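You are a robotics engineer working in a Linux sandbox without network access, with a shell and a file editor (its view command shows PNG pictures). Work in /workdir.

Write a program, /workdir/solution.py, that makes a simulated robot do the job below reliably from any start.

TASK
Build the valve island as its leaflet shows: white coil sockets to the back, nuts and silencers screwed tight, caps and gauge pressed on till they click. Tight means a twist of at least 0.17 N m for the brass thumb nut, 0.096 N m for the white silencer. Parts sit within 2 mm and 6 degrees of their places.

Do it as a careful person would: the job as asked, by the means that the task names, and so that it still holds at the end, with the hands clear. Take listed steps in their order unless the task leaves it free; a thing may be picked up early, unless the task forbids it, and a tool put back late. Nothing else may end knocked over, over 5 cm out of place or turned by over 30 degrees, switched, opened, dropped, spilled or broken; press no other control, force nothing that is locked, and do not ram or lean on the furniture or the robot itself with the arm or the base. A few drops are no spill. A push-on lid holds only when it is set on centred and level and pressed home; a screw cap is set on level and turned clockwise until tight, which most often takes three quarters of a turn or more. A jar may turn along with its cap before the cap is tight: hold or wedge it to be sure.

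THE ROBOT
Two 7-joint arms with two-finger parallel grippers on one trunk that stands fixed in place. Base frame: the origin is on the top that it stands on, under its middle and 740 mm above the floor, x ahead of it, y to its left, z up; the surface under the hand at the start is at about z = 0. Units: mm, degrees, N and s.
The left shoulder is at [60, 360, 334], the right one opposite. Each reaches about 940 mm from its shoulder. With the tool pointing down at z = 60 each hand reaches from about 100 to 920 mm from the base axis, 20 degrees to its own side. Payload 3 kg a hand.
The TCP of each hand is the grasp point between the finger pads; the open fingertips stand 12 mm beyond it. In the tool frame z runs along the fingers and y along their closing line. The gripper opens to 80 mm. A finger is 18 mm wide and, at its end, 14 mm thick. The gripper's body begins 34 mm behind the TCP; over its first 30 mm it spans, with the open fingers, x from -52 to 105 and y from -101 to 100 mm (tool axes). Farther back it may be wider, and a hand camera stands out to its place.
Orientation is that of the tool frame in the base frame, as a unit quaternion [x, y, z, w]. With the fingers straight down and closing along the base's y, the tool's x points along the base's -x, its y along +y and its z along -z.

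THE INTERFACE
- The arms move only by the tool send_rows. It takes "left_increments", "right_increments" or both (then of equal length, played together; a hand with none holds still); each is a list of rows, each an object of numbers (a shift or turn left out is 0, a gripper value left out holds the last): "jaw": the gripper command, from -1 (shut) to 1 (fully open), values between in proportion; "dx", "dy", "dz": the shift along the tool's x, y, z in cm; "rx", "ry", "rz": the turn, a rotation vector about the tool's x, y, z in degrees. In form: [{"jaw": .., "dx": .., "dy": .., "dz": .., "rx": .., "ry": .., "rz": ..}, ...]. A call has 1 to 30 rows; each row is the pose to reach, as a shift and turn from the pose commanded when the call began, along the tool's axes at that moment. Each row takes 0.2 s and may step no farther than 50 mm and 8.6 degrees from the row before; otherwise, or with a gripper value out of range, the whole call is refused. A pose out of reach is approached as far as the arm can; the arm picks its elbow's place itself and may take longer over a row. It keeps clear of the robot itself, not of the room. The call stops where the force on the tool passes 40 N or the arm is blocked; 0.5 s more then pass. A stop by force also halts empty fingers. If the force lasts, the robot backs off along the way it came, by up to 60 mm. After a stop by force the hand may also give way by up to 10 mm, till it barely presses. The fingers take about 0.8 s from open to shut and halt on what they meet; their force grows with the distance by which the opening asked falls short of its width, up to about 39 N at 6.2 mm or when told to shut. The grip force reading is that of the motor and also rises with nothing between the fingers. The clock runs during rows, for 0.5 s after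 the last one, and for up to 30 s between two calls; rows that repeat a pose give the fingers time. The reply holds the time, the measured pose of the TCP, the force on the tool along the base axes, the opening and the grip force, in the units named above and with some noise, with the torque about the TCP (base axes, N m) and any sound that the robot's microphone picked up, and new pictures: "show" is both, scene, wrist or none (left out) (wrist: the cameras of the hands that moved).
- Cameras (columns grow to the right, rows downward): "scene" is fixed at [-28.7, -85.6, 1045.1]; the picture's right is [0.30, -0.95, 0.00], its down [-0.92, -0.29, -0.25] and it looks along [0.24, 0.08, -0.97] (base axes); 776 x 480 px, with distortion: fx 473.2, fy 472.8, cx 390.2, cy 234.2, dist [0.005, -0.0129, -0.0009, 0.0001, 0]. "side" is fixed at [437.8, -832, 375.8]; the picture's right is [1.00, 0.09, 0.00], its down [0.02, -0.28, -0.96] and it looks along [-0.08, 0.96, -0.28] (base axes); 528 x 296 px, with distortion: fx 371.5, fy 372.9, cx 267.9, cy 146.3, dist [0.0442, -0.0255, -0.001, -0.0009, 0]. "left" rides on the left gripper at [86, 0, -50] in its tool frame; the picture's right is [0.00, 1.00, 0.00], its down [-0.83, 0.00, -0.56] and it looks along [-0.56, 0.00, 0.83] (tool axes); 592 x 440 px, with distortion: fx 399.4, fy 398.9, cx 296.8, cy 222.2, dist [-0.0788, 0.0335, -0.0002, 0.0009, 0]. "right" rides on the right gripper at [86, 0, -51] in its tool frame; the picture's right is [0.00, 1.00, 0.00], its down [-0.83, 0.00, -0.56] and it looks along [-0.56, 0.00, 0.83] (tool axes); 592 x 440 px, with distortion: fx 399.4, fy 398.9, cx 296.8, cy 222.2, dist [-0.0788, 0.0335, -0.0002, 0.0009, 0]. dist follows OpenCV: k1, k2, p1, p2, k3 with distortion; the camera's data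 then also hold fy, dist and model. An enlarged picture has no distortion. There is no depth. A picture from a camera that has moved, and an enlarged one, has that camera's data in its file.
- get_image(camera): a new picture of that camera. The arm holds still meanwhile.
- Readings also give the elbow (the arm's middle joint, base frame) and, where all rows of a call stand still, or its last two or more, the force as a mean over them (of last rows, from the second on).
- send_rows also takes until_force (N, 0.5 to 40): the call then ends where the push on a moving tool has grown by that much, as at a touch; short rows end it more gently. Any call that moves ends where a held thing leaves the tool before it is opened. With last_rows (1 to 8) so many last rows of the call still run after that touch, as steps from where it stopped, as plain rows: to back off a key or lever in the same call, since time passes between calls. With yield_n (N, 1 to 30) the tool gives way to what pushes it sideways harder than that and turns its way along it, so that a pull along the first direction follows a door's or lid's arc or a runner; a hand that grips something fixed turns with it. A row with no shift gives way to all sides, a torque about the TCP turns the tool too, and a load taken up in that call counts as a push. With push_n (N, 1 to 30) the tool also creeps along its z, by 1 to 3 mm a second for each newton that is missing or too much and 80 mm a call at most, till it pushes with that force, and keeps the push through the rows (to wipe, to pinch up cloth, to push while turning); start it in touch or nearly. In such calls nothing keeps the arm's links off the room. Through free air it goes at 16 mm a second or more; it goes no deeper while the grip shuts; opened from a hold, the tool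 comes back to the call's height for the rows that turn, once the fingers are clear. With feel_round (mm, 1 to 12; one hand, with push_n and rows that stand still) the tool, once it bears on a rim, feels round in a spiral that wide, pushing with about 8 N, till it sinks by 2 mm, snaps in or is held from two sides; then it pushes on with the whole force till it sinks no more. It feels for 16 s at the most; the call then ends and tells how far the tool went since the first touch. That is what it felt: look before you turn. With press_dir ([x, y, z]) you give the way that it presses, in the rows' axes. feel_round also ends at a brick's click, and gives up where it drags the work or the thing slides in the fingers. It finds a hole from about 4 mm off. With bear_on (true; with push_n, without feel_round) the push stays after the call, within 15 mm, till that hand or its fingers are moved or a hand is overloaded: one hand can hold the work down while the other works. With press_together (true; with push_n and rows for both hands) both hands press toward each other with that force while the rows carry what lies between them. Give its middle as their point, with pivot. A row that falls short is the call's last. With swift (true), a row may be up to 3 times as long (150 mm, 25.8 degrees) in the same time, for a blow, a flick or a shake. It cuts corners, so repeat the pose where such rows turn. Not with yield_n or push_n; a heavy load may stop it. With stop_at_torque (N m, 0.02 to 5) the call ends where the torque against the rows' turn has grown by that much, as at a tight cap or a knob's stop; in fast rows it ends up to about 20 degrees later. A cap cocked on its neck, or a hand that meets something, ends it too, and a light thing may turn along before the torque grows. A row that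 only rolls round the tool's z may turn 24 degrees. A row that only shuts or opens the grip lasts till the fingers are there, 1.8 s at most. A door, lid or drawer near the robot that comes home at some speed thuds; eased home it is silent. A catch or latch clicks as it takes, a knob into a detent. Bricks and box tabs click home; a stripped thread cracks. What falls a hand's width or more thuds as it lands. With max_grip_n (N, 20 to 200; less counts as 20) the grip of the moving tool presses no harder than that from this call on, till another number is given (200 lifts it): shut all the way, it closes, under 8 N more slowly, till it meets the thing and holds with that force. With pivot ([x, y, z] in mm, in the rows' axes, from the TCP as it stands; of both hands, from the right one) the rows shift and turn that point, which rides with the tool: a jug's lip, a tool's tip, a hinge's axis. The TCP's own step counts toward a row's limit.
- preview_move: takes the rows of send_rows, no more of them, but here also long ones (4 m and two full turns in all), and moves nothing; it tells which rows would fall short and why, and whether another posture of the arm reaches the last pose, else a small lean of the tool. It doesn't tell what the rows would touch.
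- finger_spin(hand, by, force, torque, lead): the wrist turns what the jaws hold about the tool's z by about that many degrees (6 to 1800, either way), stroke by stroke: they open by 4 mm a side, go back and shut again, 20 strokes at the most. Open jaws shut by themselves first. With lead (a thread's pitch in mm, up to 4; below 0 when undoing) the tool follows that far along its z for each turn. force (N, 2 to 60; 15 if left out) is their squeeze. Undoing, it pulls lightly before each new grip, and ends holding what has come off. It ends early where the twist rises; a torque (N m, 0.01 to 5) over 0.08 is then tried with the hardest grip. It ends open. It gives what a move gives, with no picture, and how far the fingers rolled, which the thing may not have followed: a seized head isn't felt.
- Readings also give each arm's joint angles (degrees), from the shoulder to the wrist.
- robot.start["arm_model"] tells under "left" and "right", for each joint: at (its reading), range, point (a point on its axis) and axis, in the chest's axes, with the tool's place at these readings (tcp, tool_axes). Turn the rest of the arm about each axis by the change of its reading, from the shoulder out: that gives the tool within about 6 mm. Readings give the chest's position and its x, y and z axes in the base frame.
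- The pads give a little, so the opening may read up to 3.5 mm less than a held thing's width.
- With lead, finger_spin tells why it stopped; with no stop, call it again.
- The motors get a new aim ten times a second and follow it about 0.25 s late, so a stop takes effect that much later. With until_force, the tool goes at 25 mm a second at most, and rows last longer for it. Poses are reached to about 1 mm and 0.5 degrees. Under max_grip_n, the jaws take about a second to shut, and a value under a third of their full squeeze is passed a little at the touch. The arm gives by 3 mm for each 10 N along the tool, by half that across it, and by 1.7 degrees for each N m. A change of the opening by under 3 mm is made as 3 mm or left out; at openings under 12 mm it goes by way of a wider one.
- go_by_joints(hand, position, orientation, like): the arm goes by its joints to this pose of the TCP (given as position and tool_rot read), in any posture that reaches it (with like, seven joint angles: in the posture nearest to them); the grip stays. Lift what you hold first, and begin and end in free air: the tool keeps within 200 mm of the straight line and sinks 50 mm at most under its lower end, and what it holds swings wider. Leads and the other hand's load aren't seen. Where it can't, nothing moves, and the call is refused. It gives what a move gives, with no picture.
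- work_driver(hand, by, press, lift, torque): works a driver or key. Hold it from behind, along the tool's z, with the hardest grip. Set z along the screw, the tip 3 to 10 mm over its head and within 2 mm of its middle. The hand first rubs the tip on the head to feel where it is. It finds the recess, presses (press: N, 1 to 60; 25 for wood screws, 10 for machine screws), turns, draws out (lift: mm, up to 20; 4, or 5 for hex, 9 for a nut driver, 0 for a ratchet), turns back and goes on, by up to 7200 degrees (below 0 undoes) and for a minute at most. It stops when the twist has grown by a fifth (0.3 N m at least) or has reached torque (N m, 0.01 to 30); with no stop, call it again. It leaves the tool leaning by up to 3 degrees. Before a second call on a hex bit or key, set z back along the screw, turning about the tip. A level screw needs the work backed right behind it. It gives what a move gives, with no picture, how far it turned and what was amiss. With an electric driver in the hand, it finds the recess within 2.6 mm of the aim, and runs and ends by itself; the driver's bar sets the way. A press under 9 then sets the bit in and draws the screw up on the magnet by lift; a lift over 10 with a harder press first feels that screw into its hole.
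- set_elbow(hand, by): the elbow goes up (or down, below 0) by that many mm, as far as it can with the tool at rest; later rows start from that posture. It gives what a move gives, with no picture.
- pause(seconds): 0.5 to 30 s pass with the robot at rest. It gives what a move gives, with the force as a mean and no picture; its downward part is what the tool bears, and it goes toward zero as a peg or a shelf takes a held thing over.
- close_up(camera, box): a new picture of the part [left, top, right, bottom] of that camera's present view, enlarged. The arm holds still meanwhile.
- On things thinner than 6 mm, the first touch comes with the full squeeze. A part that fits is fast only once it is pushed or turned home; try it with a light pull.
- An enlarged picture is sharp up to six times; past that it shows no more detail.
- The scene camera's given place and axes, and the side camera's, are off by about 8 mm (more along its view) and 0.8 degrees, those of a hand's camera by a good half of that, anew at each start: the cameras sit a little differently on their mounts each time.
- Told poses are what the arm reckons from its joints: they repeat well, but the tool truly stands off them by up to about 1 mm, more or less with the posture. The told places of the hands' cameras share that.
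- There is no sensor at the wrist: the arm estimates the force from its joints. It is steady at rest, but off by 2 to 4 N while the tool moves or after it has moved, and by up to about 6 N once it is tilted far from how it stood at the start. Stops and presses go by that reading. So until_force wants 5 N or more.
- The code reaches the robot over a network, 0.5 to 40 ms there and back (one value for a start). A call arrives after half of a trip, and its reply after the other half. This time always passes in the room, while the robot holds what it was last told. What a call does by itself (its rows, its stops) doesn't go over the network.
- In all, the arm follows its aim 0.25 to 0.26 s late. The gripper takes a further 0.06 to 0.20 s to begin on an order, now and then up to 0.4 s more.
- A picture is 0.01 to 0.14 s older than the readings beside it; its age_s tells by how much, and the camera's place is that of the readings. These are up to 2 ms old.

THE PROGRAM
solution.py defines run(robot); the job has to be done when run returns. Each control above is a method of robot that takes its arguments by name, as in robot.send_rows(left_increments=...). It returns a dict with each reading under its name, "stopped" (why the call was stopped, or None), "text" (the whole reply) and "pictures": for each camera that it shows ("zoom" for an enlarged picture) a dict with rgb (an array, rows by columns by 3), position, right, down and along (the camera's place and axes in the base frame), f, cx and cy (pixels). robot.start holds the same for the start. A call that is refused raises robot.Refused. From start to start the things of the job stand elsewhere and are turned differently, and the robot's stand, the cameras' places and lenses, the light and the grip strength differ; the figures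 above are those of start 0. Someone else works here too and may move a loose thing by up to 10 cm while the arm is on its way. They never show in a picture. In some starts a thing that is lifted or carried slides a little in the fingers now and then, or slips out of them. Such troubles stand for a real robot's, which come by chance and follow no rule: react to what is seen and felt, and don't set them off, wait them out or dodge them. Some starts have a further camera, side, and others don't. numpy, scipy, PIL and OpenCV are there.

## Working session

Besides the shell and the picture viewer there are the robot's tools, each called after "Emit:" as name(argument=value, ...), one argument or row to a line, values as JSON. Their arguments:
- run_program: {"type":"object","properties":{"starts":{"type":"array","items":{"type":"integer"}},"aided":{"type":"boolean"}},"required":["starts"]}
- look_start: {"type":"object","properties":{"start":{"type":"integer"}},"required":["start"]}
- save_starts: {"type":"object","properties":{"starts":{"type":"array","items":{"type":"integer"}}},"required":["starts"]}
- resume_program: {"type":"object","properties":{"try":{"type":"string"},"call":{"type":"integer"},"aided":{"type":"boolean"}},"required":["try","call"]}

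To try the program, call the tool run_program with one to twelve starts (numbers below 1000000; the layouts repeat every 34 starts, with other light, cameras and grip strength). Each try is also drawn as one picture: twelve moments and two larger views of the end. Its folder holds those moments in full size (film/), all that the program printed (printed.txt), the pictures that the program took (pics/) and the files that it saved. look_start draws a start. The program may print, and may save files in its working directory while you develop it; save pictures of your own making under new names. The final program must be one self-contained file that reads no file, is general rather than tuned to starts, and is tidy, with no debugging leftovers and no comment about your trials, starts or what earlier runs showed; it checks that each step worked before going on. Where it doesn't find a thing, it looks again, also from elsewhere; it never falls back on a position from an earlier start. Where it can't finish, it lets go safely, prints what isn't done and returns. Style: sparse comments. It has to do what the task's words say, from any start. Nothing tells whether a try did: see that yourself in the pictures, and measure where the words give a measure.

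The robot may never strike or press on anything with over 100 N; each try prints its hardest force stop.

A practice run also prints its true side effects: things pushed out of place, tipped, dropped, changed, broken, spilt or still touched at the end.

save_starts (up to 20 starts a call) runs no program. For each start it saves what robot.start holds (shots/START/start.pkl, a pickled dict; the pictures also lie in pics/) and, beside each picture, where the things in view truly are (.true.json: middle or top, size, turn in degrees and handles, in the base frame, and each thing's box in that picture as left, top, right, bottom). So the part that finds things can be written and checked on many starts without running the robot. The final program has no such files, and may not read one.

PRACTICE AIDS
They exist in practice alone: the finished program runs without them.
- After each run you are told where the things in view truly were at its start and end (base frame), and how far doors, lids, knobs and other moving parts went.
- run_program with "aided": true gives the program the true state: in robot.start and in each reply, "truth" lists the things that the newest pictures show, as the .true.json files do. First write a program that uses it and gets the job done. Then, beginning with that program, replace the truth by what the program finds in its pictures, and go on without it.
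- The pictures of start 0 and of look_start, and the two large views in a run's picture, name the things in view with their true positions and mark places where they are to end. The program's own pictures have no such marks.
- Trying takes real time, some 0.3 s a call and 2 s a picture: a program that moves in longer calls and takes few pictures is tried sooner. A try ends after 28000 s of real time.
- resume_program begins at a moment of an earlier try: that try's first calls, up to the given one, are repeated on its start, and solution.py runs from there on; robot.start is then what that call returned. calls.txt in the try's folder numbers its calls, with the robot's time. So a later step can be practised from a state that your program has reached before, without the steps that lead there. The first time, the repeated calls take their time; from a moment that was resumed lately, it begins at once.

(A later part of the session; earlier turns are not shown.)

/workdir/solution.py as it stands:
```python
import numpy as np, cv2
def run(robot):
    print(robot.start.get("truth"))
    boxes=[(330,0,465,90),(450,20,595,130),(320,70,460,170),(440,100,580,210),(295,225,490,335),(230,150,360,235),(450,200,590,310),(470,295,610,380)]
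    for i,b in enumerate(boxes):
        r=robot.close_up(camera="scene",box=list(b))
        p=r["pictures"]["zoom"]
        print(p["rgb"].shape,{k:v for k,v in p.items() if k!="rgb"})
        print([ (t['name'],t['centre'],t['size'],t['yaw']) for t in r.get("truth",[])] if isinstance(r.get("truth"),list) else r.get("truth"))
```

View /workdir/runs/003_start10/film.png

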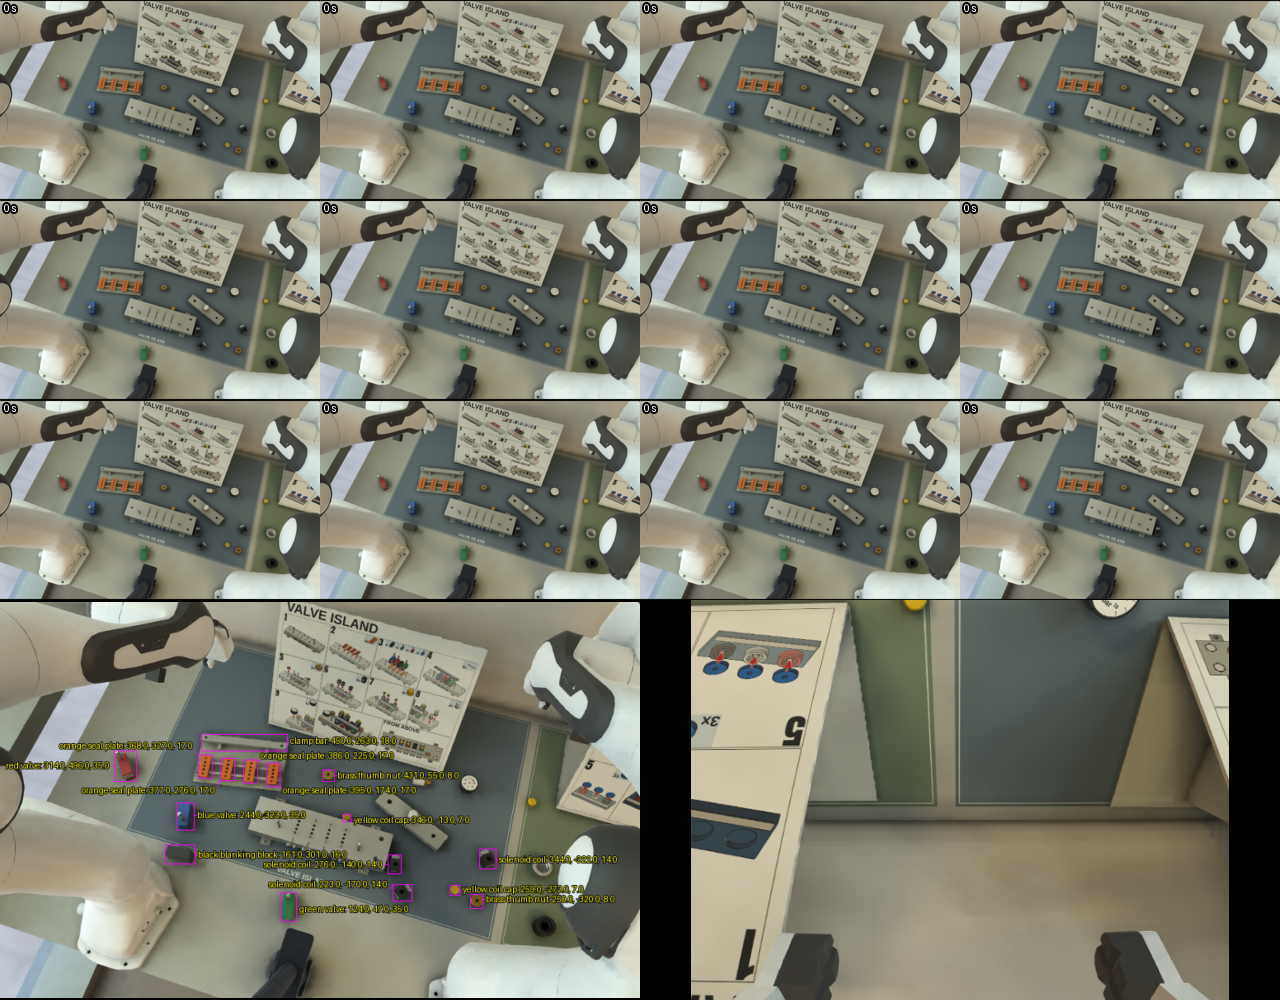

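```bash
cd /workdir; python3 -c "
import cv2,numpy as np
L=[cv2.resize(cv2.imread(f'runs/003_start10/pics/00{i}_zoom.png'),(776,540)) for i in range(1,9)]
cv2.imwrite('tmp/a.png',np.vstack([np.hstack(L[0:2]),np.hstack(L[2:4])]))
cv2.imwrite('tmp/b.png',np.vstack([np.hstack(L[4:6]),np.hstack(L[6:8])]))
"
```

```text
(no output)
```

View /workdir/tmp/a.png

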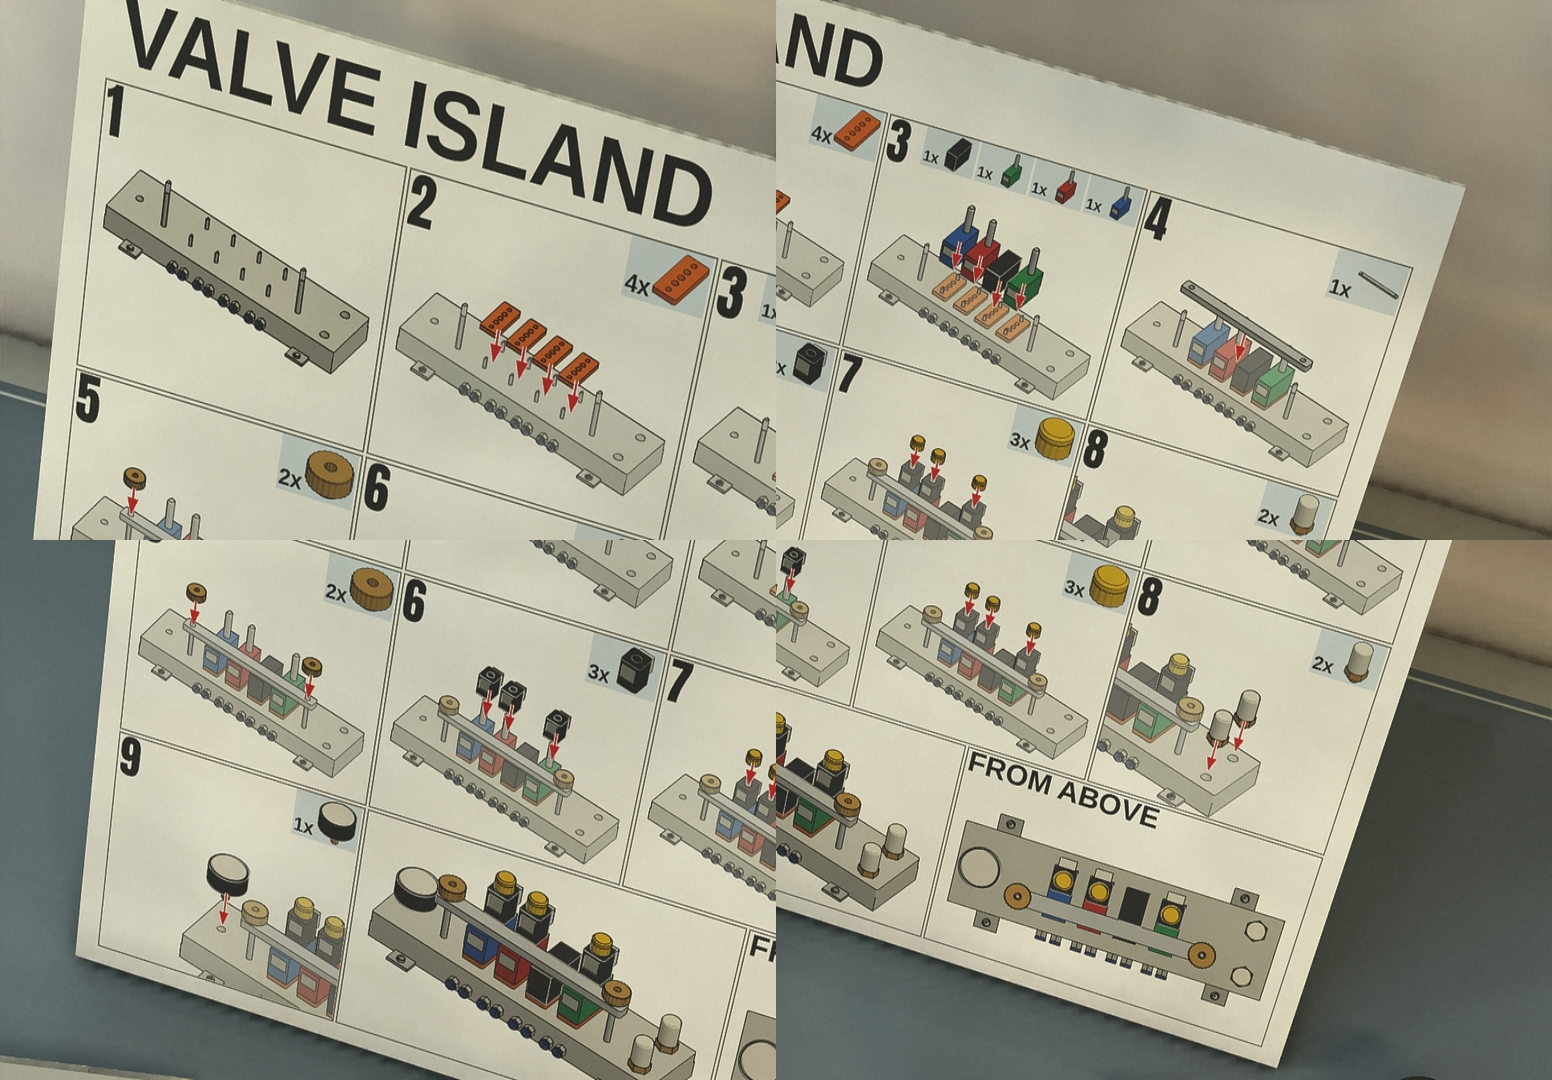

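View /workdir/tmp/b.png

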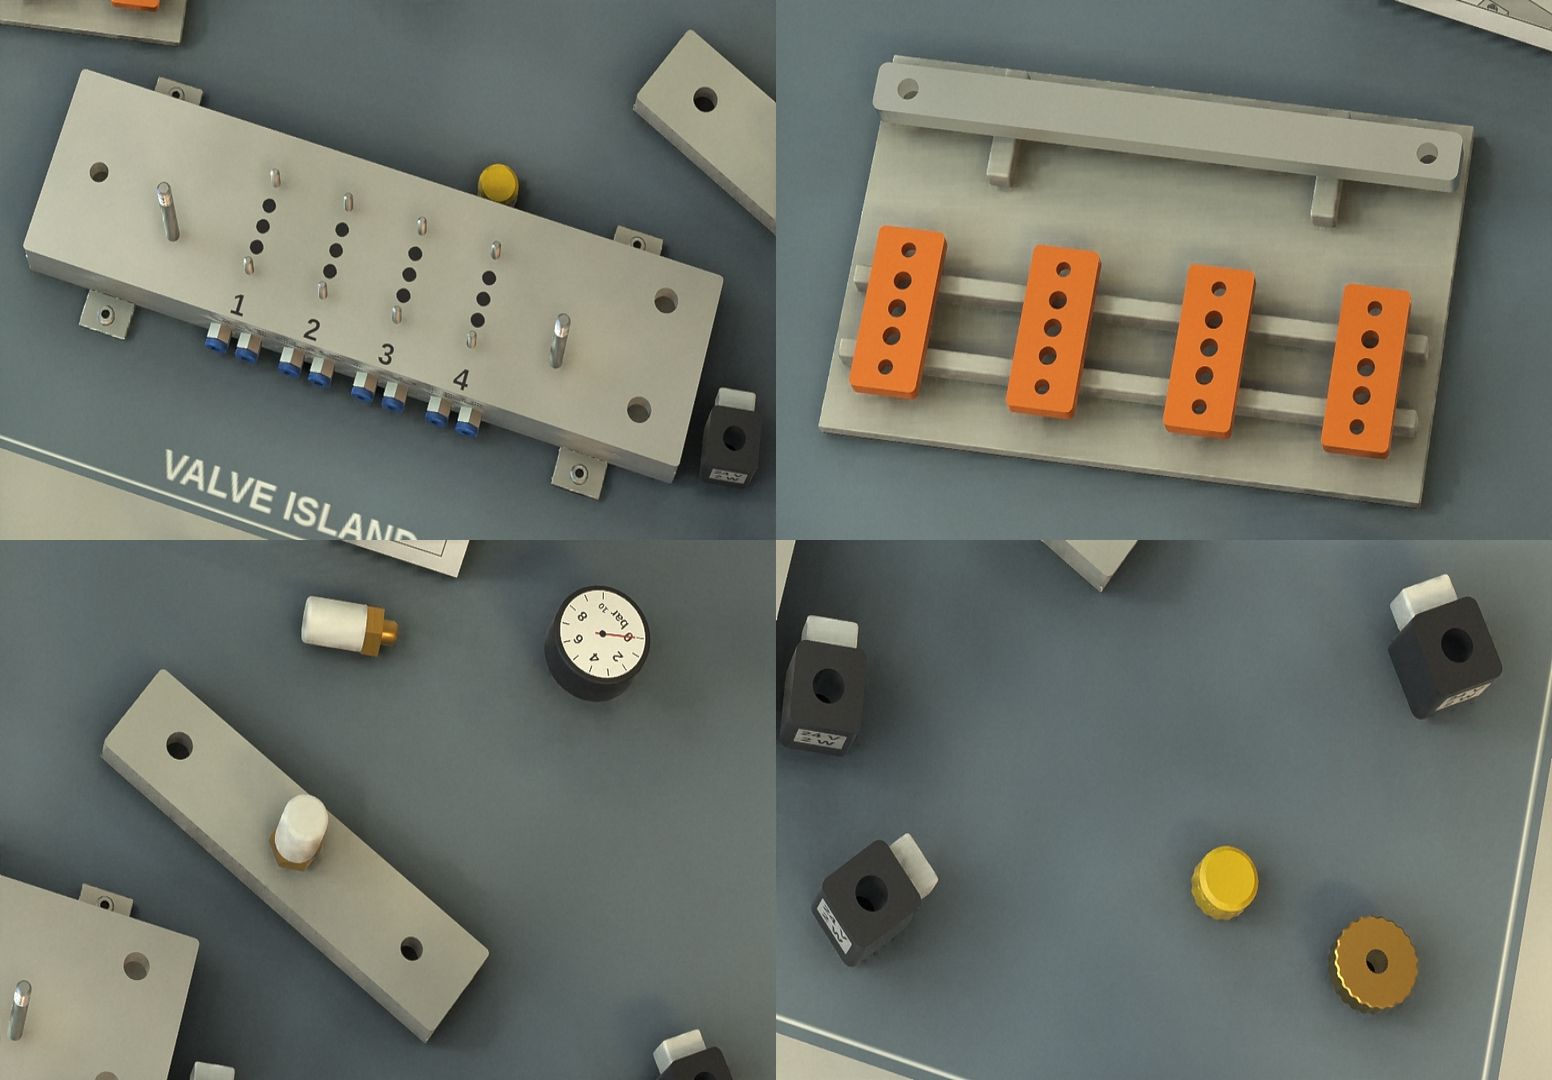

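```bash
cd /workdir; mkdir -p dev
cat > dev/base0.py <<'EOF'
import numpy as np, cv2, pickle, time
from scipy.spatial.transform import Rotation as Rot
np.set_printoptions(precision=2,suppress=True,linewidth=200)
def Rz(a): return Rot.from_euler('z',a,degrees=True).as_matrix()
def Ry(a): return Rot.from_euler('y',a,degrees=True).as_matrix()
def Rx(a): return Rot.from_euler('x',a,degrees=True).as_matrix()
DOWN=np.diag([-1.,1,-1])
def down(yaw,pitch=0): return Rz(yaw)@DOWN@Ry(pitch)
class B:
    def __init__(s,robot):
        s.r=robot; s.last=dict(robot.start); s.log=[]
        s.cmd={h:s.pose(h) for h in('left','right')}
    def pose(s,h): return np.array(s.last[h+'_position'],float),Rot.from_quat(s.last[h+'_tool_rot']).as_matrix()
    def upd(s,r):
        s.last.update({k:v for k,v in r.items() if k!='pictures'}); return r
    def rows(s,h,p,R,step=40,rstep=8,jaw=None,base=None):
        p0,R0=base or s.cmd[h]
        d=R0.T@(np.array(p,float)-p0); w=Rot.from_matrix(R0.T@R).as_rotvec(degrees=True)
        n=int(max(1,np.ceil(np.linalg.norm(d)/step),np.ceil(np.linalg.norm(w)/rstep)))
        out=[]
        for i in range(1,n+1):
            f=i/n
            o=dict(dx=d[0]*f/10,dy=d[1]*f/10,dz=d[2]*f/10,rx=w[0]*f,ry=w[1]*f,rz=w[2]*f)
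            if jaw is not None:o['jaw']=jaw
            out.append({k:float(v) for k,v in o.items()})
        return out
    def move(s,h,p,R=None,step=40,rstep=8,jaw=None,hold=0,verbose=True,**kw):
        if R is None:R=s.cmd[h][1]
        p=np.array(p,float)
        rows=s.rows(h,p,R,step,rstep,jaw)
        if len(rows)+hold>30:
            p0,R0=s.cmd[h]
            s.move(h,(p+p0)/2,R0@Rot.from_rotvec(Rot.from_matrix(R0.T@R).as_rotvec()/2).as_matrix(),step,rstep,jaw,0,False,**kw)
            return s.move(h,p,R,step,rstep,jaw,hold,verbose,**kw)
        rows+= [rows[-1]]*hold
        r=s.upd(s.r.send_rows(**{h+'_increments':rows},**kw))
        s.cmd[h]=(p,R) if not r['stopped'] else s.pose(h)
        if verbose:
            q,Q=s.pose(h)
            print(h,'t',r['time_s'],'to',p,'err',q-p,Rot.from_matrix(Q@R.T).as_rotvec(degrees=True),'F',r[h+'_wrist_force'],'op',r[h+'_opening'],r[h+'_gripper_force'],'q',r[h+'_joint angles'],r['stopped'] or '')
        return r
    def jaw(s,h,mm,n=1,**kw):
        r=s.upd(s.r.send_rows(**{h+'_increments':[dict(jaw=mm/40-1)]*n},**kw))
        print(h,'jaw',mm,'->',r[h+'_opening'],r[h+'_gripper_force'],r[h+'_wrist_force'],r['stopped'] or ''); return r
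    def pic(s,cam,box=None,tag=''):
        r=s.r.get_image(camera=cam) if box is None else s.r.close_up(camera=cam,box=[int(v) for v in box])
        s.upd(r)
        p=r['pictures'][cam if box is None else 'zoom']
        p=dict(p);p['tag']=tag;p['cam']=cam;p['box']=box;p['read']={k:v for k,v in s.last.items() if k not in('pictures','arm_model')}
        s.log.append(p); return p
    def look_pose(s,target,yaw,dist,elev):
        # camera looks at target from dist, its axis elev degrees off the vertical
        R=down(yaw,34.1-elev)
        ax=R@np.array([-.56,0,.828]); c=np.array(target,float)-dist*ax
        return c-R@np.array([86,0,-50.]),R
    def save(s,name='log.pkl'): pickle.dump(s.log,open(name,'wb'))
EOF
cat dev/base0.py - > solution.py <<'EOF'
def run(robot):
    b=B(robot); t0=time.time()
    import os; print(os.getcwd(), os.listdir('.'))
    M=np.array([290,20,25.])
    b.move('left',[350,500,300],down(0))
    for yaw,dist,el in [(0,300,5),(0,280,34),(60,280,34),(-60,280,34),(120,300,25),(0,200,34),(90,260,45)]:
        p,R=b.look_pose(M,yaw,dist,el)
        r=b.move('right',p,R,hold=2)
        print(time.time()-t0)
        b.pic('right'); print(time.time()-t0)
        b.pic('right',(148,110,444,330)); print(time.time()-t0)
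    print(r['text'])
    rows=b.rows('right',[100,-300,20],down(0),step=100,rstep=30)
    print(robot.preview_move(right_increments=rows))
    b.pic('side');b.pic('scene')
    b.save()
EOF
```

```text
(no output)
```

Emit:
run_program(
  starts=[10],
)

```text
start 10: the program ran to its end; ended at 27 s after 25 calls; force stops 0; side effects: none; picture: runs/004_start10/film.png
truly, at the start (base frame, mm): orange seal plate middle [368.0, 327.0, 17.0], turned -80.0 degrees; orange seal plate middle [377.0, 276.0, 17.0], turned -80.0 degrees; orange seal plate middle [386.0, 225.0, 17.0], turned -80.0 degrees; orange seal plate middle [395.0, 174.0, 17.0], turned -80.0 degrees; blue valve middle [244.0, 323.0, 35.0], turned 105.0 degrees; red valve middle [314.0, 496.0, 35.0], turned -49.0 degrees; green valve middle [124.0, 47.0, 35.0], turned -80.0 degrees; black blanking block middle [161.0, 301.0, 16.0], turned -175.0 degrees; clamp bar middle [450.0, 263.0, 18.0], turned -80.0 degrees; solenoid coil middle [276.0, -140.0, 14.0], turned -82.0 degrees; solenoid coil middle [223.0, -170.0, 14.0], turned -130.0 degrees; solenoid coil middle [344.0, -322.0, 14.0], turned -55.0 degrees; brass thumb nut middle [431.0, 55.0, 8.0], turned 86.0 degrees; brass thumb nut middle [250.0, -320.0, 8.0], turned 137.0 degrees; yellow coil cap middle [346.0, -13.0, 7.0], turned -47.0 degrees; yellow coil cap middle [259.0, -273.0, 7.0], turned -180.0 degrees
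truly, at the end (base frame, mm): orange seal plate middle [368.0, 327.0, 17.0], turned -80.0 degrees; orange seal plate middle [377.0, 276.0, 17.0], turned -80.0 degrees; orange seal plate middle [386.0, 225.0, 17.0], turned -80.0 degrees; orange seal plate middle [395.0, 174.0, 17.0], turned -80.0 degrees; blue valve middle [244.0, 323.0, 35.0], turned 105.0 degrees; red valve middle [314.0, 496.0, 35.0], turned -49.0 degrees; green valve middle [124.0, 47.0, 35.0], turned -80.0 degrees; black blanking block middle [161.0, 301.0, 16.0], turned -175.0 degrees; clamp bar middle [450.0, 263.0, 18.0], turned -80.0 degrees; solenoid coil middle [276.0, -140.0, 14.0], turned -82.0 degrees; solenoid coil middle [223.0, -170.0, 14.0], turned -130.0 degrees; solenoid coil middle [344.0, -322.0, 14.0], turned -55.0 degrees; brass thumb nut middle [431.0, 55.0, 8.0], turned 86.0 degrees; brass thumb nut middle [250.0, -320.0, 8.0], turned 137.0 degrees; yellow coil cap middle [346.0, -13.0, 7.0], turned -47.0 degrees; yellow coil cap middle [259.0, -273.0, 7.0], turned -180.0 degrees
0.11 -0.1  -0.23] F [-0.2, -0.5, -0.2] op 80.2 0.1 q [32.9, -13.9, 35.6, 152.2, 12.6, 39.8, 58.1] 
35.62642025947571
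51.363818645477295
67.15263509750366
right t 9.4 to [254.76 -41.04 206.96] err [ 0.74  0.24 -0.26] [-0.03  0.15 -0.1 ] F [-1.4, 1.3, 0.8] op 80.2 0.0 q [40.1, -19.0, 19.9, 158.8, 10.1, 39.8, -8.8] 
68.20779728889465
81.3276538848877
96.4831063747406
right t 13.9 to [254.76  81.04 206.96] err [-0.16 -0.04  0.24] [-0.24 -0.09  0.1 ] F [-0.4, -1.3, 0.7] op 80.2 0.1 q [-20.9, -6.6, 87.4, 139.3, 9.8, 41.5, 119.0] 
98.53431797027588
112.73642301559448
128.72927379608154
right t 19.6 to [314.79 -22.95 233.87] err [ 0.11 -0.25 -0.27] [ 0.07  0.17 -0.24] F [-1.5, 0.5, -0.7] op 80.2 0.1 q [11.1, -15.6, 44.6, 146.5, 3.7, 48.6, -68.0] 
132.76965355873108
149.0598759651184
164.16070771217346
right t 23.8 to [264.2   20.   140.65] err [ 0.5  -0.3  -0.35] [ 0.23 -0.1  -0.11] F [0.4, -1.0, -0.1] op 80.2 0.0 q [1.0, 2.9, 59.9, 150.7, -5.1, 27.7, 65.4] 
166.04104018211365
180.61430549621582
196.39366364479065
right t 27.2 to [290.   -69.78 176.03] err [ 0.2   0.08 -0.13] [-0.11 -0.24 -0.02] F [-1.1, 0.7, -0.2] op 80.2 0.0 q [25.6, -17.6, 29.9, 164.7, 35.3, 25.8, -66.4] 
198.4927418231964
213.96562385559082
228.9235875606537
time_s: 27.2
left_position: [350.1, 499.7, 300.4]
left_tool_rot: [0.0, 1.0, 0.0, 0.0]
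left_wrist_force: [-0.6, 0.0, -0.2]
left_mean force: [-0.58, 0.0, -0.22]
left_wrist_torque: [0.05, -0.09, -0.09]
left_opening: 80.2
left_gripper_force: 0.1
left_joint angles: [-9.8, -41.2, -15.6, 159.8, -11.7, 60.9, -15.9]
left_elbow: [-90.0, 357.0, 624.0]
right_position: [290.2, -69.7, 175.9]
right_tool_rot: [0.704, -0.704, -0.065, -0.068]
right_wrist_force: [-1.1, 0.7, -0.2]
right_mean force: [-1.18, 0.57, -0.34]
right_wrist_torque: [-0.12, -0.07, 0.05]
right_opening: 80.2
right_gripper_force: 0.0
right_joint angles: [25.6, -17.6, 29.9, 164.7, 35.3, 25.8, -66.4]
right_elbow: [16.9, -334.9, 656.9]
right joints allow a turn about the tool's z of: [210.0, -210.0]
chest position: [0.0, 0.0, 334.1]
chest axes: [[1.0, 0.0, 0.0], [0.0, 1.0, 0.0], [0.0, 0.0, 1.0]]
{'stopped': None, 'text': 'right hand would fall short: row 2, 3, 4 (row 2: joint 4 at its end (1 is at the shoulder); short by 71.0 mm and 19.0 degrees; no clear posture reaches the last pose from here)', 'right hand would fall short': 'row 2, 3, 4 (row 2: joint 4 at its end (1 is at the shoulder); short by 71.0 mm and 19.0 degrees; no clear posture reaches the last pose from here)', 'pictures': {}}
```

```bash
cd /workdir; cat runs/004_start10/printed.txt | head -30; ls runs/004_start10 runs/004_start10/pics; ls
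```

```text
/workdir/runs/004_start10 ['.link', 'solution.py', 'printed.txt', 'pics']
left t 1.6 to [350. 500. 300.] err [ 0.1 -0.5 -0.5] [-0.23 -0.11 -0.11] F [-0.2, -0.1, 1.3] op 80.2 0.2 q [-9.8, -41.2, -15.8, 160.0, -11.6, 60.6, -16.1] 
right t 4.9 to [314.84  20.   238.24] err [ 0.36  0.1  -0.34] [-0.22 -0.25  0.06] F [-0.8, -1.7, 1.4] op 80.2 0.1 q [25.5, 3.0, 22.9, 128.8, 21.4, 69.9, 37.4] 
2.967569351196289
19.280831813812256
34.66822671890259
right t 6.8 to [219.52  20.   206.96] err [ 0.28 -0.1  -0.16] [ 0.11 -0.1  -0.23] F [-0.2, -0.5, -0.2] op 80.2 0.1 q [32.9, -13.9, 35.6, 152.2, 12.6, 39.8, 58.1] 
35.62642025947571
51.363818645477295
67.15263509750366
right t 9.4 to [254.76 -41.04 206.96] err [ 0.74  0.24 -0.26] [-0.03  0.15 -0.1 ] F [-1.4, 1.3, 0.8] op 80.2 0.0 q [40.1, -19.0, 19.9, 158.8, 10.1, 39.8, -8.8] 
68.20779728889465
81.3276538848877
96.4831063747406
right t 13.9 to [254.76  81.04 206.96] err [-0.16 -0.04  0.24] [-0.24 -0.09  0.1 ] F [-0.4, -1.3, 0.7] op 80.2 0.1 q [-20.9, -6.6, 87.4, 139.3, 9.8, 41.5, 119.0] 
98.53431797027588
112.73642301559448
128.72927379608154
right t 19.6 to [314.79 -22.95 233.87] err [ 0.11 -0.25 -0.27] [ 0.07  0.17 -0.24] F [-1.5, 0.5, -0.7] op 80.2 0.1 q [11.1, -15.6, 44.6, 146.5, 3.7, 48.6, -68.0] 
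132.76965355873108
149.0598759651184
164.16070771217346
right t 23.8 to [264.2   20.   140.65] err [ 0.5  -0.3  -0.35] [ 0.23 -0.1  -0.11] F [0.4, -1.0, -0.1] op 80.2 0.0 q [1.0, 2.9, 59.9, 150.7, -5.1, 27.7, 65.4] 
166.04104018211365
180.61430549621582
196.39366364479065
right t 27.2 to [290.   -69.78 176.03] err [ 0.2   0.08 -0.13] [-0.11 -0.24 -0.02] F [-1.1, 0.7, -0.2] op 80.2 0.0 q [25.6, -17.6, 29.9, 164.7, 35.3, 25.8, -66.4] 
198.4927418231964
213.96562385559082
228.9235875606537
runs/004_start10:
calls.txt
film
film.png
log.pkl
pics
printed.txt
solution.py

runs/004_start10/pics:
000_left.json
000_left.png
000_right.json
000_right.png
000_scene.json
000_scene.png
000_side.json
000_side.png
003_right.json
003_right.png
004_zoom.json
004_zoom.png
007_right.json
007_right.png
008_zoom.json
008_zoom.png
010_right.json
010_right.png
011_zoom.json
011_zoom.png
014_right.json
014_right.png
015_zoom.json
015_zoom.png
018_right.json
018_right.png
019_zoom.json
019_zoom.png
021_right.json
021_right.png
022_zoom.json
022_zoom.png
025_right.json
025_right.png
026_zoom.json
026_zoom.png
028_side.json
028_side.png
029_scene.json
029_scene.png
dev
pics
runs
shots
solution.py
start0
tmp
```

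```bash
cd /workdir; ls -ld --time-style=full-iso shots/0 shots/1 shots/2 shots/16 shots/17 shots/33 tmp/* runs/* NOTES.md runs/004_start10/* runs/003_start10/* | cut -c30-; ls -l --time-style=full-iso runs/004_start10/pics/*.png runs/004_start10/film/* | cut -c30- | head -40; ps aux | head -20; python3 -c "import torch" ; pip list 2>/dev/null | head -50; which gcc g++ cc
```

```text
 373 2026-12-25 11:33:22.842059472 +0000 NOTES.md
4096 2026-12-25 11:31:39.382055109 +0000 runs/003_start10
 136 1970-01-01 00:00:00.000000000 +0000 runs/003_start10/calls.txt
4096 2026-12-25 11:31:39.374055108 +0000 runs/003_start10/film
9825 1970-01-01 00:00:00.000000000 +0000 runs/003_start10/film.png
4096 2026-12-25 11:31:35.253301024 +0000 runs/003_start10/pics
3074 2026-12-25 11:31:35.266054935 +0000 runs/003_start10/printed.txt
 557 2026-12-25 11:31:17.545403858 +0000 runs/003_start10/solution.py
4096 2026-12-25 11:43:38.942085459 +0000 runs/004_start10
 477 1970-01-01 00:00:00.000000000 +0000 runs/004_start10/calls.txt
4096 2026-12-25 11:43:38.934085458 +0000 runs/004_start10/film
1044 1970-01-01 00:00:00.000000000 +0000 runs/004_start10/film.png
1396 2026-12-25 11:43:32.694085195 +0000 runs/004_start10/log.pkl
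4096 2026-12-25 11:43:32.674146743 +0000 runs/004_start10/pics
3008 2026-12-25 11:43:18.322210307 +0000 runs/004_start10/printed.txt
3801 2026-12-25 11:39:28.197736680 +0000 runs/004_start10/solution.py
4096 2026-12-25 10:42:26.437930558 +0000 shots/0
4096 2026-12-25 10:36:48.257916295 +0000 shots/1
4096 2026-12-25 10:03:00.497830767 +0000 shots/16
4096 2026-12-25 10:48:06.593944906 +0000 shots/17
4096 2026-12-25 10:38:15.629919980 +0000 shots/2
4096 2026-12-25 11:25:11.350038742 +0000 shots/33
9189 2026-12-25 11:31:57.426055870 +0000 tmp/a.png
0564 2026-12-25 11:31:57.490055872 +0000 tmp/b.png
7502 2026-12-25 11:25:39.342039923 +0000 tmp/sheet0.png
2736 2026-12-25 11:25:39.554039932 +0000 tmp/sheet12.png
6477 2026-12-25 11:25:39.650039936 +0000 tmp/sheet18.png
8131 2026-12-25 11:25:39.754039940 +0000 tmp/sheet24.png
7130 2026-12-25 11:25:39.826039943 +0000 tmp/sheet30.png
9120 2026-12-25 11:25:39.450039927 +0000 tmp/sheet6.png
95 1970-01-01 00:00:00.000000000 +0000 runs/004_start10/film/00_0s.png
26 1970-01-01 00:00:00.000000000 +0000 runs/004_start10/film/01_7s.png
26 1970-01-01 00:00:00.000000000 +0000 runs/004_start10/film/02_7s.png
12 1970-01-01 00:00:00.000000000 +0000 runs/004_start10/film/03_14s.png
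12 1970-01-01 00:00:00.000000000 +0000 runs/004_start10/film/04_14s.png
62 1970-01-01 00:00:00.000000000 +0000 runs/004_start10/film/05_20s.png
62 1970-01-01 00:00:00.000000000 +0000 runs/004_start10/film/06_20s.png
89 1970-01-01 00:00:00.000000000 +0000 runs/004_start10/film/07_27s.png
89 1970-01-01 00:00:00.000000000 +0000 runs/004_start10/film/08_27s.png
20 1970-01-01 00:00:00.000000000 +0000 runs/004_start10/film/09_27s.png
20 1970-01-01 00:00:00.000000000 +0000 runs/004_start10/film/10_27s.png
93 1970-01-01 00:00:00.000000000 +0000 runs/004_start10/film/11_27s.png
10 1970-01-01 00:00:00.000000000 +0000 runs/004_start10/pics/000_left.png
45 1970-01-01 00:00:00.000000000 +0000 runs/004_start10/pics/000_right.png
96 1970-01-01 00:00:00.000000000 +0000 runs/004_start10/pics/000_scene.png
78 1970-01-01 00:00:00.000000000 +0000 runs/004_start10/pics/000_side.png
52 1970-01-01 00:00:00.000000000 +0000 runs/004_start10/pics/003_right.png
51 1970-01-01 00:00:00.000000000 +0000 runs/004_start10/pics/004_zoom.png
02 1970-01-01 00:00:00.000000000 +0000 runs/004_start10/pics/007_right.png
98 1970-01-01 00:00:00.000000000 +0000 runs/004_start10/pics/008_zoom.png
23 1970-01-01 00:00:00.000000000 +0000 runs/004_start10/pics/010_right.png
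68 1970-01-01 00:00:00.000000000 +0000 runs/004_start10/pics/011_zoom.png
27 1970-01-01 00:00:00.000000000 +0000 runs/004_start10/pics/014_right.png
34 1970-01-01 00:00:00.000000000 +0000 runs/004_start10/pics/015_zoom.png
61 1970-01-01 00:00:00.000000000 +0000 runs/004_start10/pics/018_right.png
64 1970-01-01 00:00:00.000000000 +0000 runs/004_start10/pics/019_zoom.png
94 1970-01-01 00:00:00.000000000 +0000 runs/004_start10/pics/021_right.png
11 1970-01-01 00:00:00.000000000 +0000 runs/004_start10/pics/022_zoom.png
86 1970-01-01 00:00:00.000000000 +0000 runs/004_start10/pics/025_right.png
01 1970-01-01 00:00:00.000000000 +0000 runs/004_start10/pics/026_zoom.png
99 1970-01-01 00:00:00.000000000 +0000 runs/004_start10/pics/028_side.png
87 1970-01-01 00:00:00.000000000 +0000 runs/004_start10/pics/029_scene.png
USER       PID %CPU %MEM    VSZ   RSS TTY      STAT START   TIME COMMAND
root         1  0.2  0.3  64744 12552 ?        S<Ll 09:56   0:12 /process_api --firecracker-init --addr 0.0.0.0:2024 --max-ws-buffer-size 32768 --block-local-connections --log-vsock-port 5002 --control-vsock-port 5001 --listen-vsock-port 2024 --tcp-readiness-only --auth-required
root         2  0.0  0.0      0     0 ?        S    09:56   0:00 [kthreadd]
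root         3  0.0  0.0      0     0 ?        S    09:56   0:00 [pool_workqueue_release]
root         4  0.0  0.0      0     0 ?        I<   09:56   0:00 [kworker/R-rcu_gp]
root         5  0.0  0.0      0     0 ?        I<   09:56   0:00 [kworker/R-sync_wq]
root         6  0.0  0.0      0     0 ?        I<   09:56   0:00 [kworker/R-kvfree_rcu_reclaim]
root         7  0.0  0.0      0     0 ?        I<   09:56   0:00 [kworker/R-slub_flushwq]
root         8  0.0  0.0      0     0 ?        I<   09:56   0:00 [kworker/R-netns]
root        10  0.0  0.0      0     0 ?        I<   09:56   0:00 [kworker/0:0H-kblockd]
root        13  0.0  0.0      0     0 ?        I<   09:56   0:00 [kworker/R-mm_percpu_wq]
root        14  0.0  0.0      0     0 ?        S    09:56   0:00 [ksoftirqd/0]
root        15  0.0  0.0      0     0 ?        R    09:56   0:00 [rcu_preempt]
root        16  0.0  0.0      0     0 ?        S    09:56   0:00 [rcu_exp_par_gp_kthread_worker/0]
root        17  0.0  0.0      0     0 ?        S    09:56   0:00 [rcu_exp_gp_kthread_worker]
root        18  0.0  0.0      0     0 ?        S    09:56   0:00 [migration/0]
root        19  0.0  0.0      0     0 ?        I<   09:56   0:00 [kworker/R-vmap_drain]
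root        20  0.0  0.0      0     0 ?        I<   09:56   0:00 [kworker/R-vmap_drain_helpers]
root        21  0.0  0.0      0     0 ?        S    09:56   0:00 [cpuhp/0]
root        22  0.0  0.0      0     0 ?        S    09:56   0:00 [cpuhp/1]Traceback (most recent call last):
  File "<string>", line 1, in <module>
    import torch
ModuleNotFoundError: No module named 'torch'
which: no gcc in (/usr/local/sbin:/usr/local/bin:/usr/sbin:/usr/bin:/sbin:/bin)
which: no g++ in (/usr/local/sbin:/usr/local/bin:/usr/sbin:/usr/bin:/sbin:/bin)
which: no cc in (/usr/local/sbin:/usr/local/bin:/usr/sbin:/usr/bin:/sbin:/bin)
```

```bash
cd /workdir
python3 -c "
import cv2,numpy as np
P='runs/004_start10/pics/'
L=[cv2.imread(P+n+'.png') for n in ['003_right','004_zoom','007_right','011_zoom','022_zoom','026_zoom']]
print([l.shape for l in L])
L=[cv2.resize(l,(592,440)) for l in L]
cv2.imwrite('tmp/a.png',np.vstack([np.hstack(L[0:3]),np.hstack(L[3:6])]))
"; cat runs/004_start10/pics/004_zoom.json; cat runs/004_start10/calls.txt | head -8
```

```text
[(440, 592, 3), (444, 592, 3), (440, 592, 3), (444, 592, 3), (444, 592, 3), (444, 592, 3)]
{"position": [264.5, 20.6, 324.6], "right": [-0.0012, 1.0, -0.0019], "down": [0.9957, 0.0014, 0.0925], "along": [0.0925, -0.0017, -0.9957], "f": 786.2, "cx": 297.9, "cy": 226.3, "age_s": 0.042}1 1.6 s send_rows
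2 4.9 s send_rows
3 5.0 s get_image
4 5.0 s close_up
5 6.8 s send_rows
6 6.8 s get_image
7 6.8 s close_up
8 9.4 s send_rows
```

View /workdir/tmp/a.png

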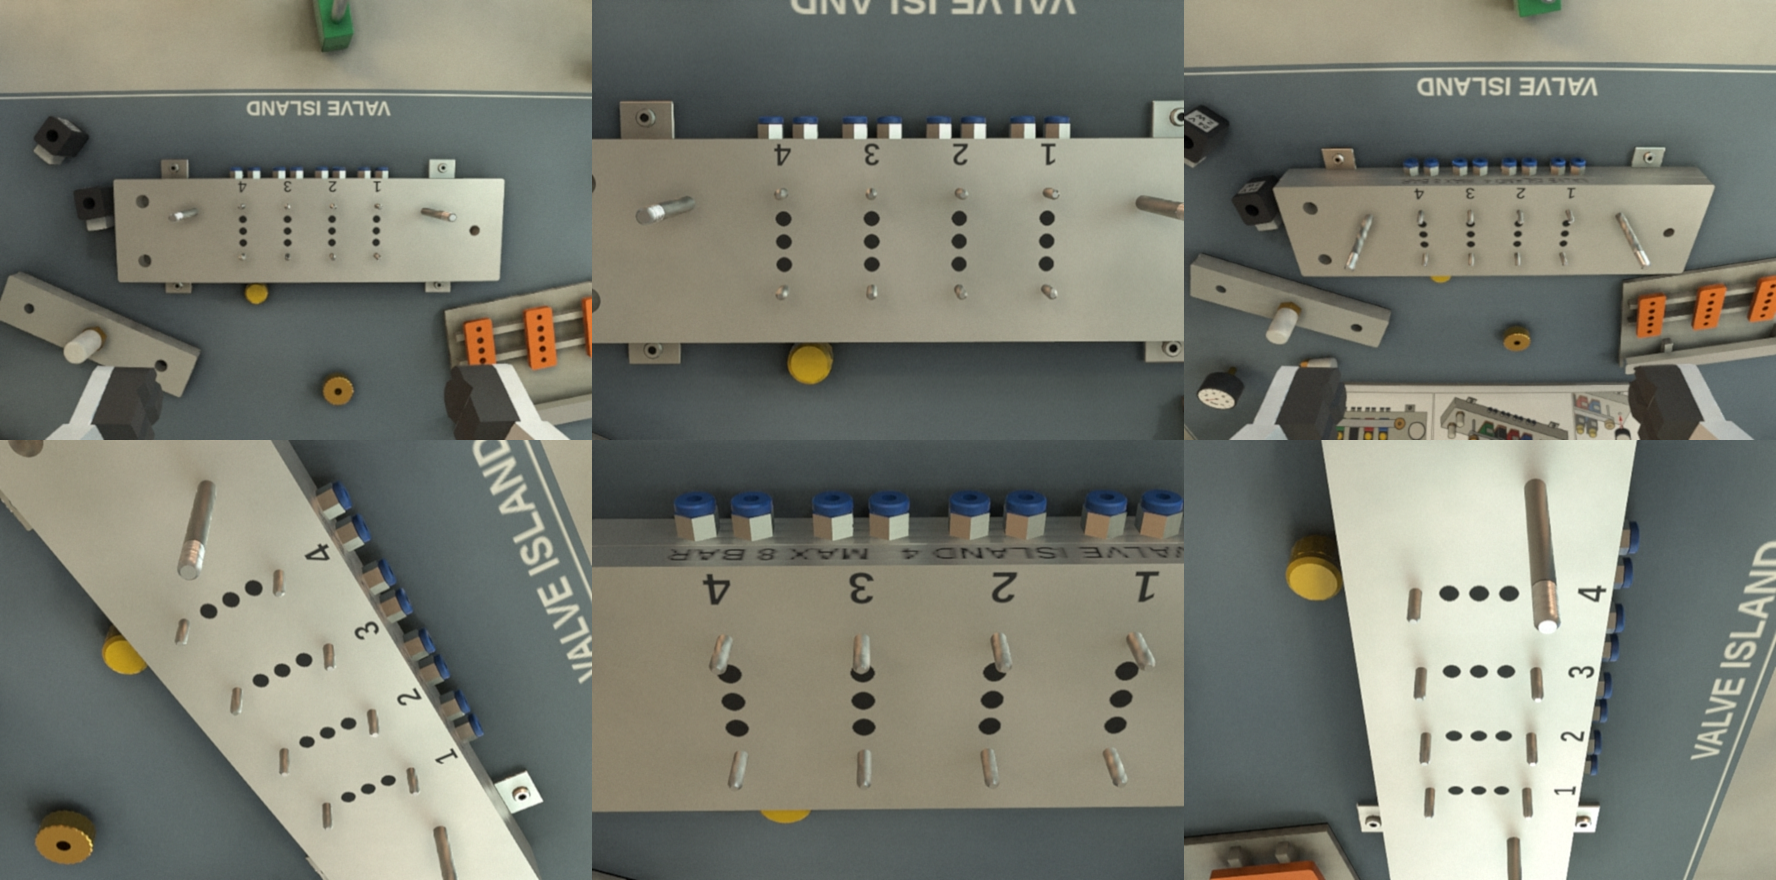

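```bash
cd /workdir; cat > dev/ba0.py <<'EOF'
import pickle,numpy as np,cv2
from scipy.spatial.transform import Rotation as Rot
from scipy.optimize import least_squares
np.set_printoptions(precision=3,suppress=True,linewidth=200)
L=pickle.load(open('runs/004_start10/log.pkl','rb'))[:14]
def proj(p,X,d=None):
    C=np.array(p['position']);R=np.array([p['right'],p['down'],p['along']])
    Y=(np.atleast_2d(X)-C)@R.T
    if d is not None: Y=(Y-d[:3])@Rot.from_rotvec(d[3:6],degrees=True).as_matrix()
    x=Y[:,:2]/Y[:,2:]
    if 'dist' in p:
        k1,k2,p1,p2,k3=p['dist'];r2=(x**2).sum(1);a,b=x.T
        g=1+k1*r2+k2*r2**2
        x=np.c_[a*g+2*p1*a*b+p2*(r2+2*a*a),b*g+p1*(r2+2*b*b)+2*p2*a*b]
    s=1 if d is None or len(d)<7 else 1+d[6]
    return x*np.array([p['f'],p.get('fy',p['f'])])*s+[p['cx'],p['cy']]
def back(p,uv,z,d=None):
    uv=np.atleast_2d(uv);out=[]
    for u in uv:
        r=least_squares(lambda v:proj(p,[v[0],v[1],z],d)[0]-u,[290,20]);out.append([*r.x,z])
    return np.array(out)
def dots(p):
    g=cv2.cvtColor(p['rgb'],cv2.COLOR_RGB2GRAY).astype(np.float32)
    bg=cv2.morphologyEx(cv2.GaussianBlur(g,(0,0),1),cv2.MORPH_CLOSE,np.ones((31,31)))
    rel=g/bg
    m=(rel<.62).astype(np.uint8)
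    n,lab,st,ce=cv2.connectedComponentsWithStats(m)
    out=[]
    for i in range(1,n):
        if not 15<st[i,4]<600: continue
        ys,xs=np.nonzero(lab==i);C=np.cov(xs,ys)+np.eye(2)/12
        if st[i,4]/(4*np.pi*np.sqrt(np.linalg.det(C)))<.975 or rel[ys,xs].min()>.4: continue
        mm=cv2.dilate((lab==i).astype(np.uint8),np.ones((3,3)))>0
        ys,xs=np.nonzero(mm);w=np.clip(.85-rel[ys,xs],0,.45)
        out.append([(xs*w).sum()/w.sum(),(ys*w).sum()/w.sum()])
    return np.array(out)
if __name__=='__main__':
  obs=[]
  for p in L:
    D=dots(p);X=back(p,D,25)
    k=(abs(X[:,0]-290)<30)&(abs(X[:,1]-20)<70)
    print(len(D),k.sum(),X[k].mean(0))
    if p is L[1]: print(X[k])
    obs.append((D[k],X[k]))
  pickle.dump(obs,open('tmp/obs.pkl','wb'))
EOF
python3 dev/ba0.py
```

```text
3 0 [nan nan nan]
12 12 [298.791  29.655  25.   ]
[[290.091 -20.809  25.   ]
 [289.954  12.901  25.   ]
 [289.821  46.419  25.   ]
 [289.684  79.992  25.   ]
 [299.002 -20.759  25.   ]
 [298.865  12.926  25.   ]
 [298.723  46.452  25.   ]
 [298.578  80.011  25.   ]
 [307.763  12.965  25.   ]
 [307.618  46.474  25.   ]
 [307.464  80.015  25.   ]
 [307.927 -20.726  25.   ]]
2 0 [nan nan nan]
10 8 [307.033  30.052  25.   ]
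3 0 [nan nan nan]
13 12 [297.409  37.974  25.   ]
1 0 [nan nan nan]
12 12 [298.209  21.793  25.   ]
4 0 [nan nan nan]
12 12 [288.809  36.392  25.   ]
8 4 [303.532  13.511  25.   ]
10 9 [306.573  36.398  25.   ]
3 0 [nan nan nan]
12 9 [292.209  24.82   25.   ]/workdir/dev/ba0.py:42: RuntimeWarning: Mean of empty slice.
  print(len(D),k.sum(),X[k].mean(0))
numpy/_core/_methods.py:136: RuntimeWarning: invalid value encountered in divide
  ret = um.true_divide(
```

```bash
cd /workdir; cat > dev/ba1.py <<'EOF'
import sys;sys.path.insert(0,'dev')
from ba0 import *
obs=pickle.load(open('tmp/obs.pkl','rb'))
def grid(v): 
    x,y,z,a,pu,pv=v
    G=np.array([[j*pv,i*pu,0] for i in(-1.5,-.5,.5,1.5) for j in(-1,0,1)])
    return G@Rot.from_euler('z',a,degrees=True).as_matrix().T+[x,y,z]
A=[]
for k,(p,(D,X)) in enumerate(zip(L,obs)):
    if k%2==0: continue
    c=np.array([298.8,29.6,25]) 
    best=None
    for dx in np.arange(-14,14,.5):
      for dy in np.arange(-14,14,.5):
        G=grid([c[0]+dx,c[1]+dy,25,0,33.6,8.9]);d=np.linalg.norm(X[:,None]-G[None],axis=2)
        e=np.minimum(d.min(1),3).sum()+.02*np.hypot(dx,dy)
        if best is None or e<best[0]:best=(e,d.argmin(1),d.min(1),dx,dy)
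    print(k,best[3:],best[1][best[2]<2.5])
    A.append((p,D[best[2]<2.5],best[1][best[2]<2.5]))
pickle.dump([(a[1],a[2]) for a in A],open('tmp/A.pkl','wb'))
def res(v):
    G=grid(v[:6]);return np.concatenate([(proj(p,G[i],v[6:])-D).ravel() for p,D,i in A])
for use in ([0,2,3,4,6],list(range(7))):
  A0=A;A=[A0[i] for i in use]
  for nf in (6,7):
    r=least_squares(res,[298,29,25,0,33.6,9]+[0]*nf,loss='soft_l1')
    print(r.x,np.sqrt((r.fun**2).mean()),np.sqrt(np.diag(np.linalg.inv(r.jac.T@r.jac))))
    G=grid(r.x[:6])
    for p,D,i in A: e=proj(p,G[i],r.x[6:])-D;print('   ',e.mean(0),e.std(0))
  A=A0
EOF
python3 dev/ba1.py
```

```text
1 (np.float64(0.0), np.float64(0.0)) [ 0  3  6  9  1  4  7 10  5  8 11  2]
3 (np.float64(12.5), np.float64(0.5)) [ 6  9  0  3  4  7 10  1]
5 (np.float64(-1.5), np.float64(8.5)) [ 0  1  2  3  4  5  6  7  8  9 10 11]
7 (np.float64(-0.5), np.float64(-8.0)) [ 9 10 11  6  7  8  3  4  5  0  1  2]
9 (np.float64(-10.0), np.float64(7.0)) [ 2  1  0  5  4  3  8  7  6 11 10  9]
11 (np.float64(5.0), np.float64(1.0)) [ 9  7 10  1  4 11  5  8  2]
13 (np.float64(-6.5), np.float64(12.0)) [2 1 0 5 4 3 8 7 6]
[292.939  29.662  28.776   0.356  33.927   8.996  -4.346  -7.985  -7.212  -0.459   0.777  -0.071] 0.15137650779029477 [ 0.153  0.334  0.443  0.762  1.157  0.321  1.253  1.112 10.31   0.202  0.223  0.756]
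    [0.131 0.032] [0.099 0.102]
    [ 0.241 -0.099] [0.054 0.063]
    [-0.124  0.144] [0.067 0.066]
    [-0.15  -0.092] [0.029 0.089]
    [-0.124  0.016] [0.082 0.069]
[292.955  29.884  28.974   0.536  34.69    9.199  -4.65   -7.887  -8.963  -0.427   0.828  -0.248  -0.017] 0.14046733973179942 [ 0.159  0.512  0.568  0.83   1.764  0.479  1.394  1.141 10.869  0.211  0.244  0.821  0.028]
    [0.095 0.012] [0.101 0.107]
    [ 0.217 -0.105] [0.083 0.081]
    [-0.084  0.133] [0.102 0.087]
    [-0.117 -0.04 ] [0.034 0.081]
    [-0.141 -0.   ] [0.054 0.056]
[293.1    29.537  28.997  -0.276  33.842   8.953  -2.978  -8.237  -6.981  -0.515   0.515   0.478] 4.611363271355911 [0.087 0.104 0.318 0.364 0.267 0.087 0.395 0.577 1.957 0.093 0.076 0.365]
    [0.164 0.153] [0.152 0.091]
    [  0.272 -19.714] [1.741 0.323]
    [0.002 0.068] [0.127 0.117]
    [-0.047  0.675] [0.095 0.211]
    [ 0.054 -0.207] [0.067 0.075]
    [ 0.129 -0.194] [0.114 0.099]
    [-0.478  0.352] [0.148 0.108]
[293.139  29.767  29.201  -0.225  34.659   9.169  -3.025  -8.267  -6.981  -0.504   0.524   0.431  -0.024] 4.590987497712381 [0.1   0.277 0.401 0.373 0.954 0.257 0.408 0.591 1.967 0.096 0.079 0.372 0.027]
    [0.129 0.138] [0.15 0.09]
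    [  0.268 -19.623] [1.754 0.318]
    [-0.056  0.052] [0.156 0.2  ]
    [-0.007  0.647] [0.149 0.185]
    [ 0.125 -0.154] [0.08 0.12]
    [ 0.142 -0.217] [0.12  0.097]
    [-0.532  0.362] [0.125 0.064]
```

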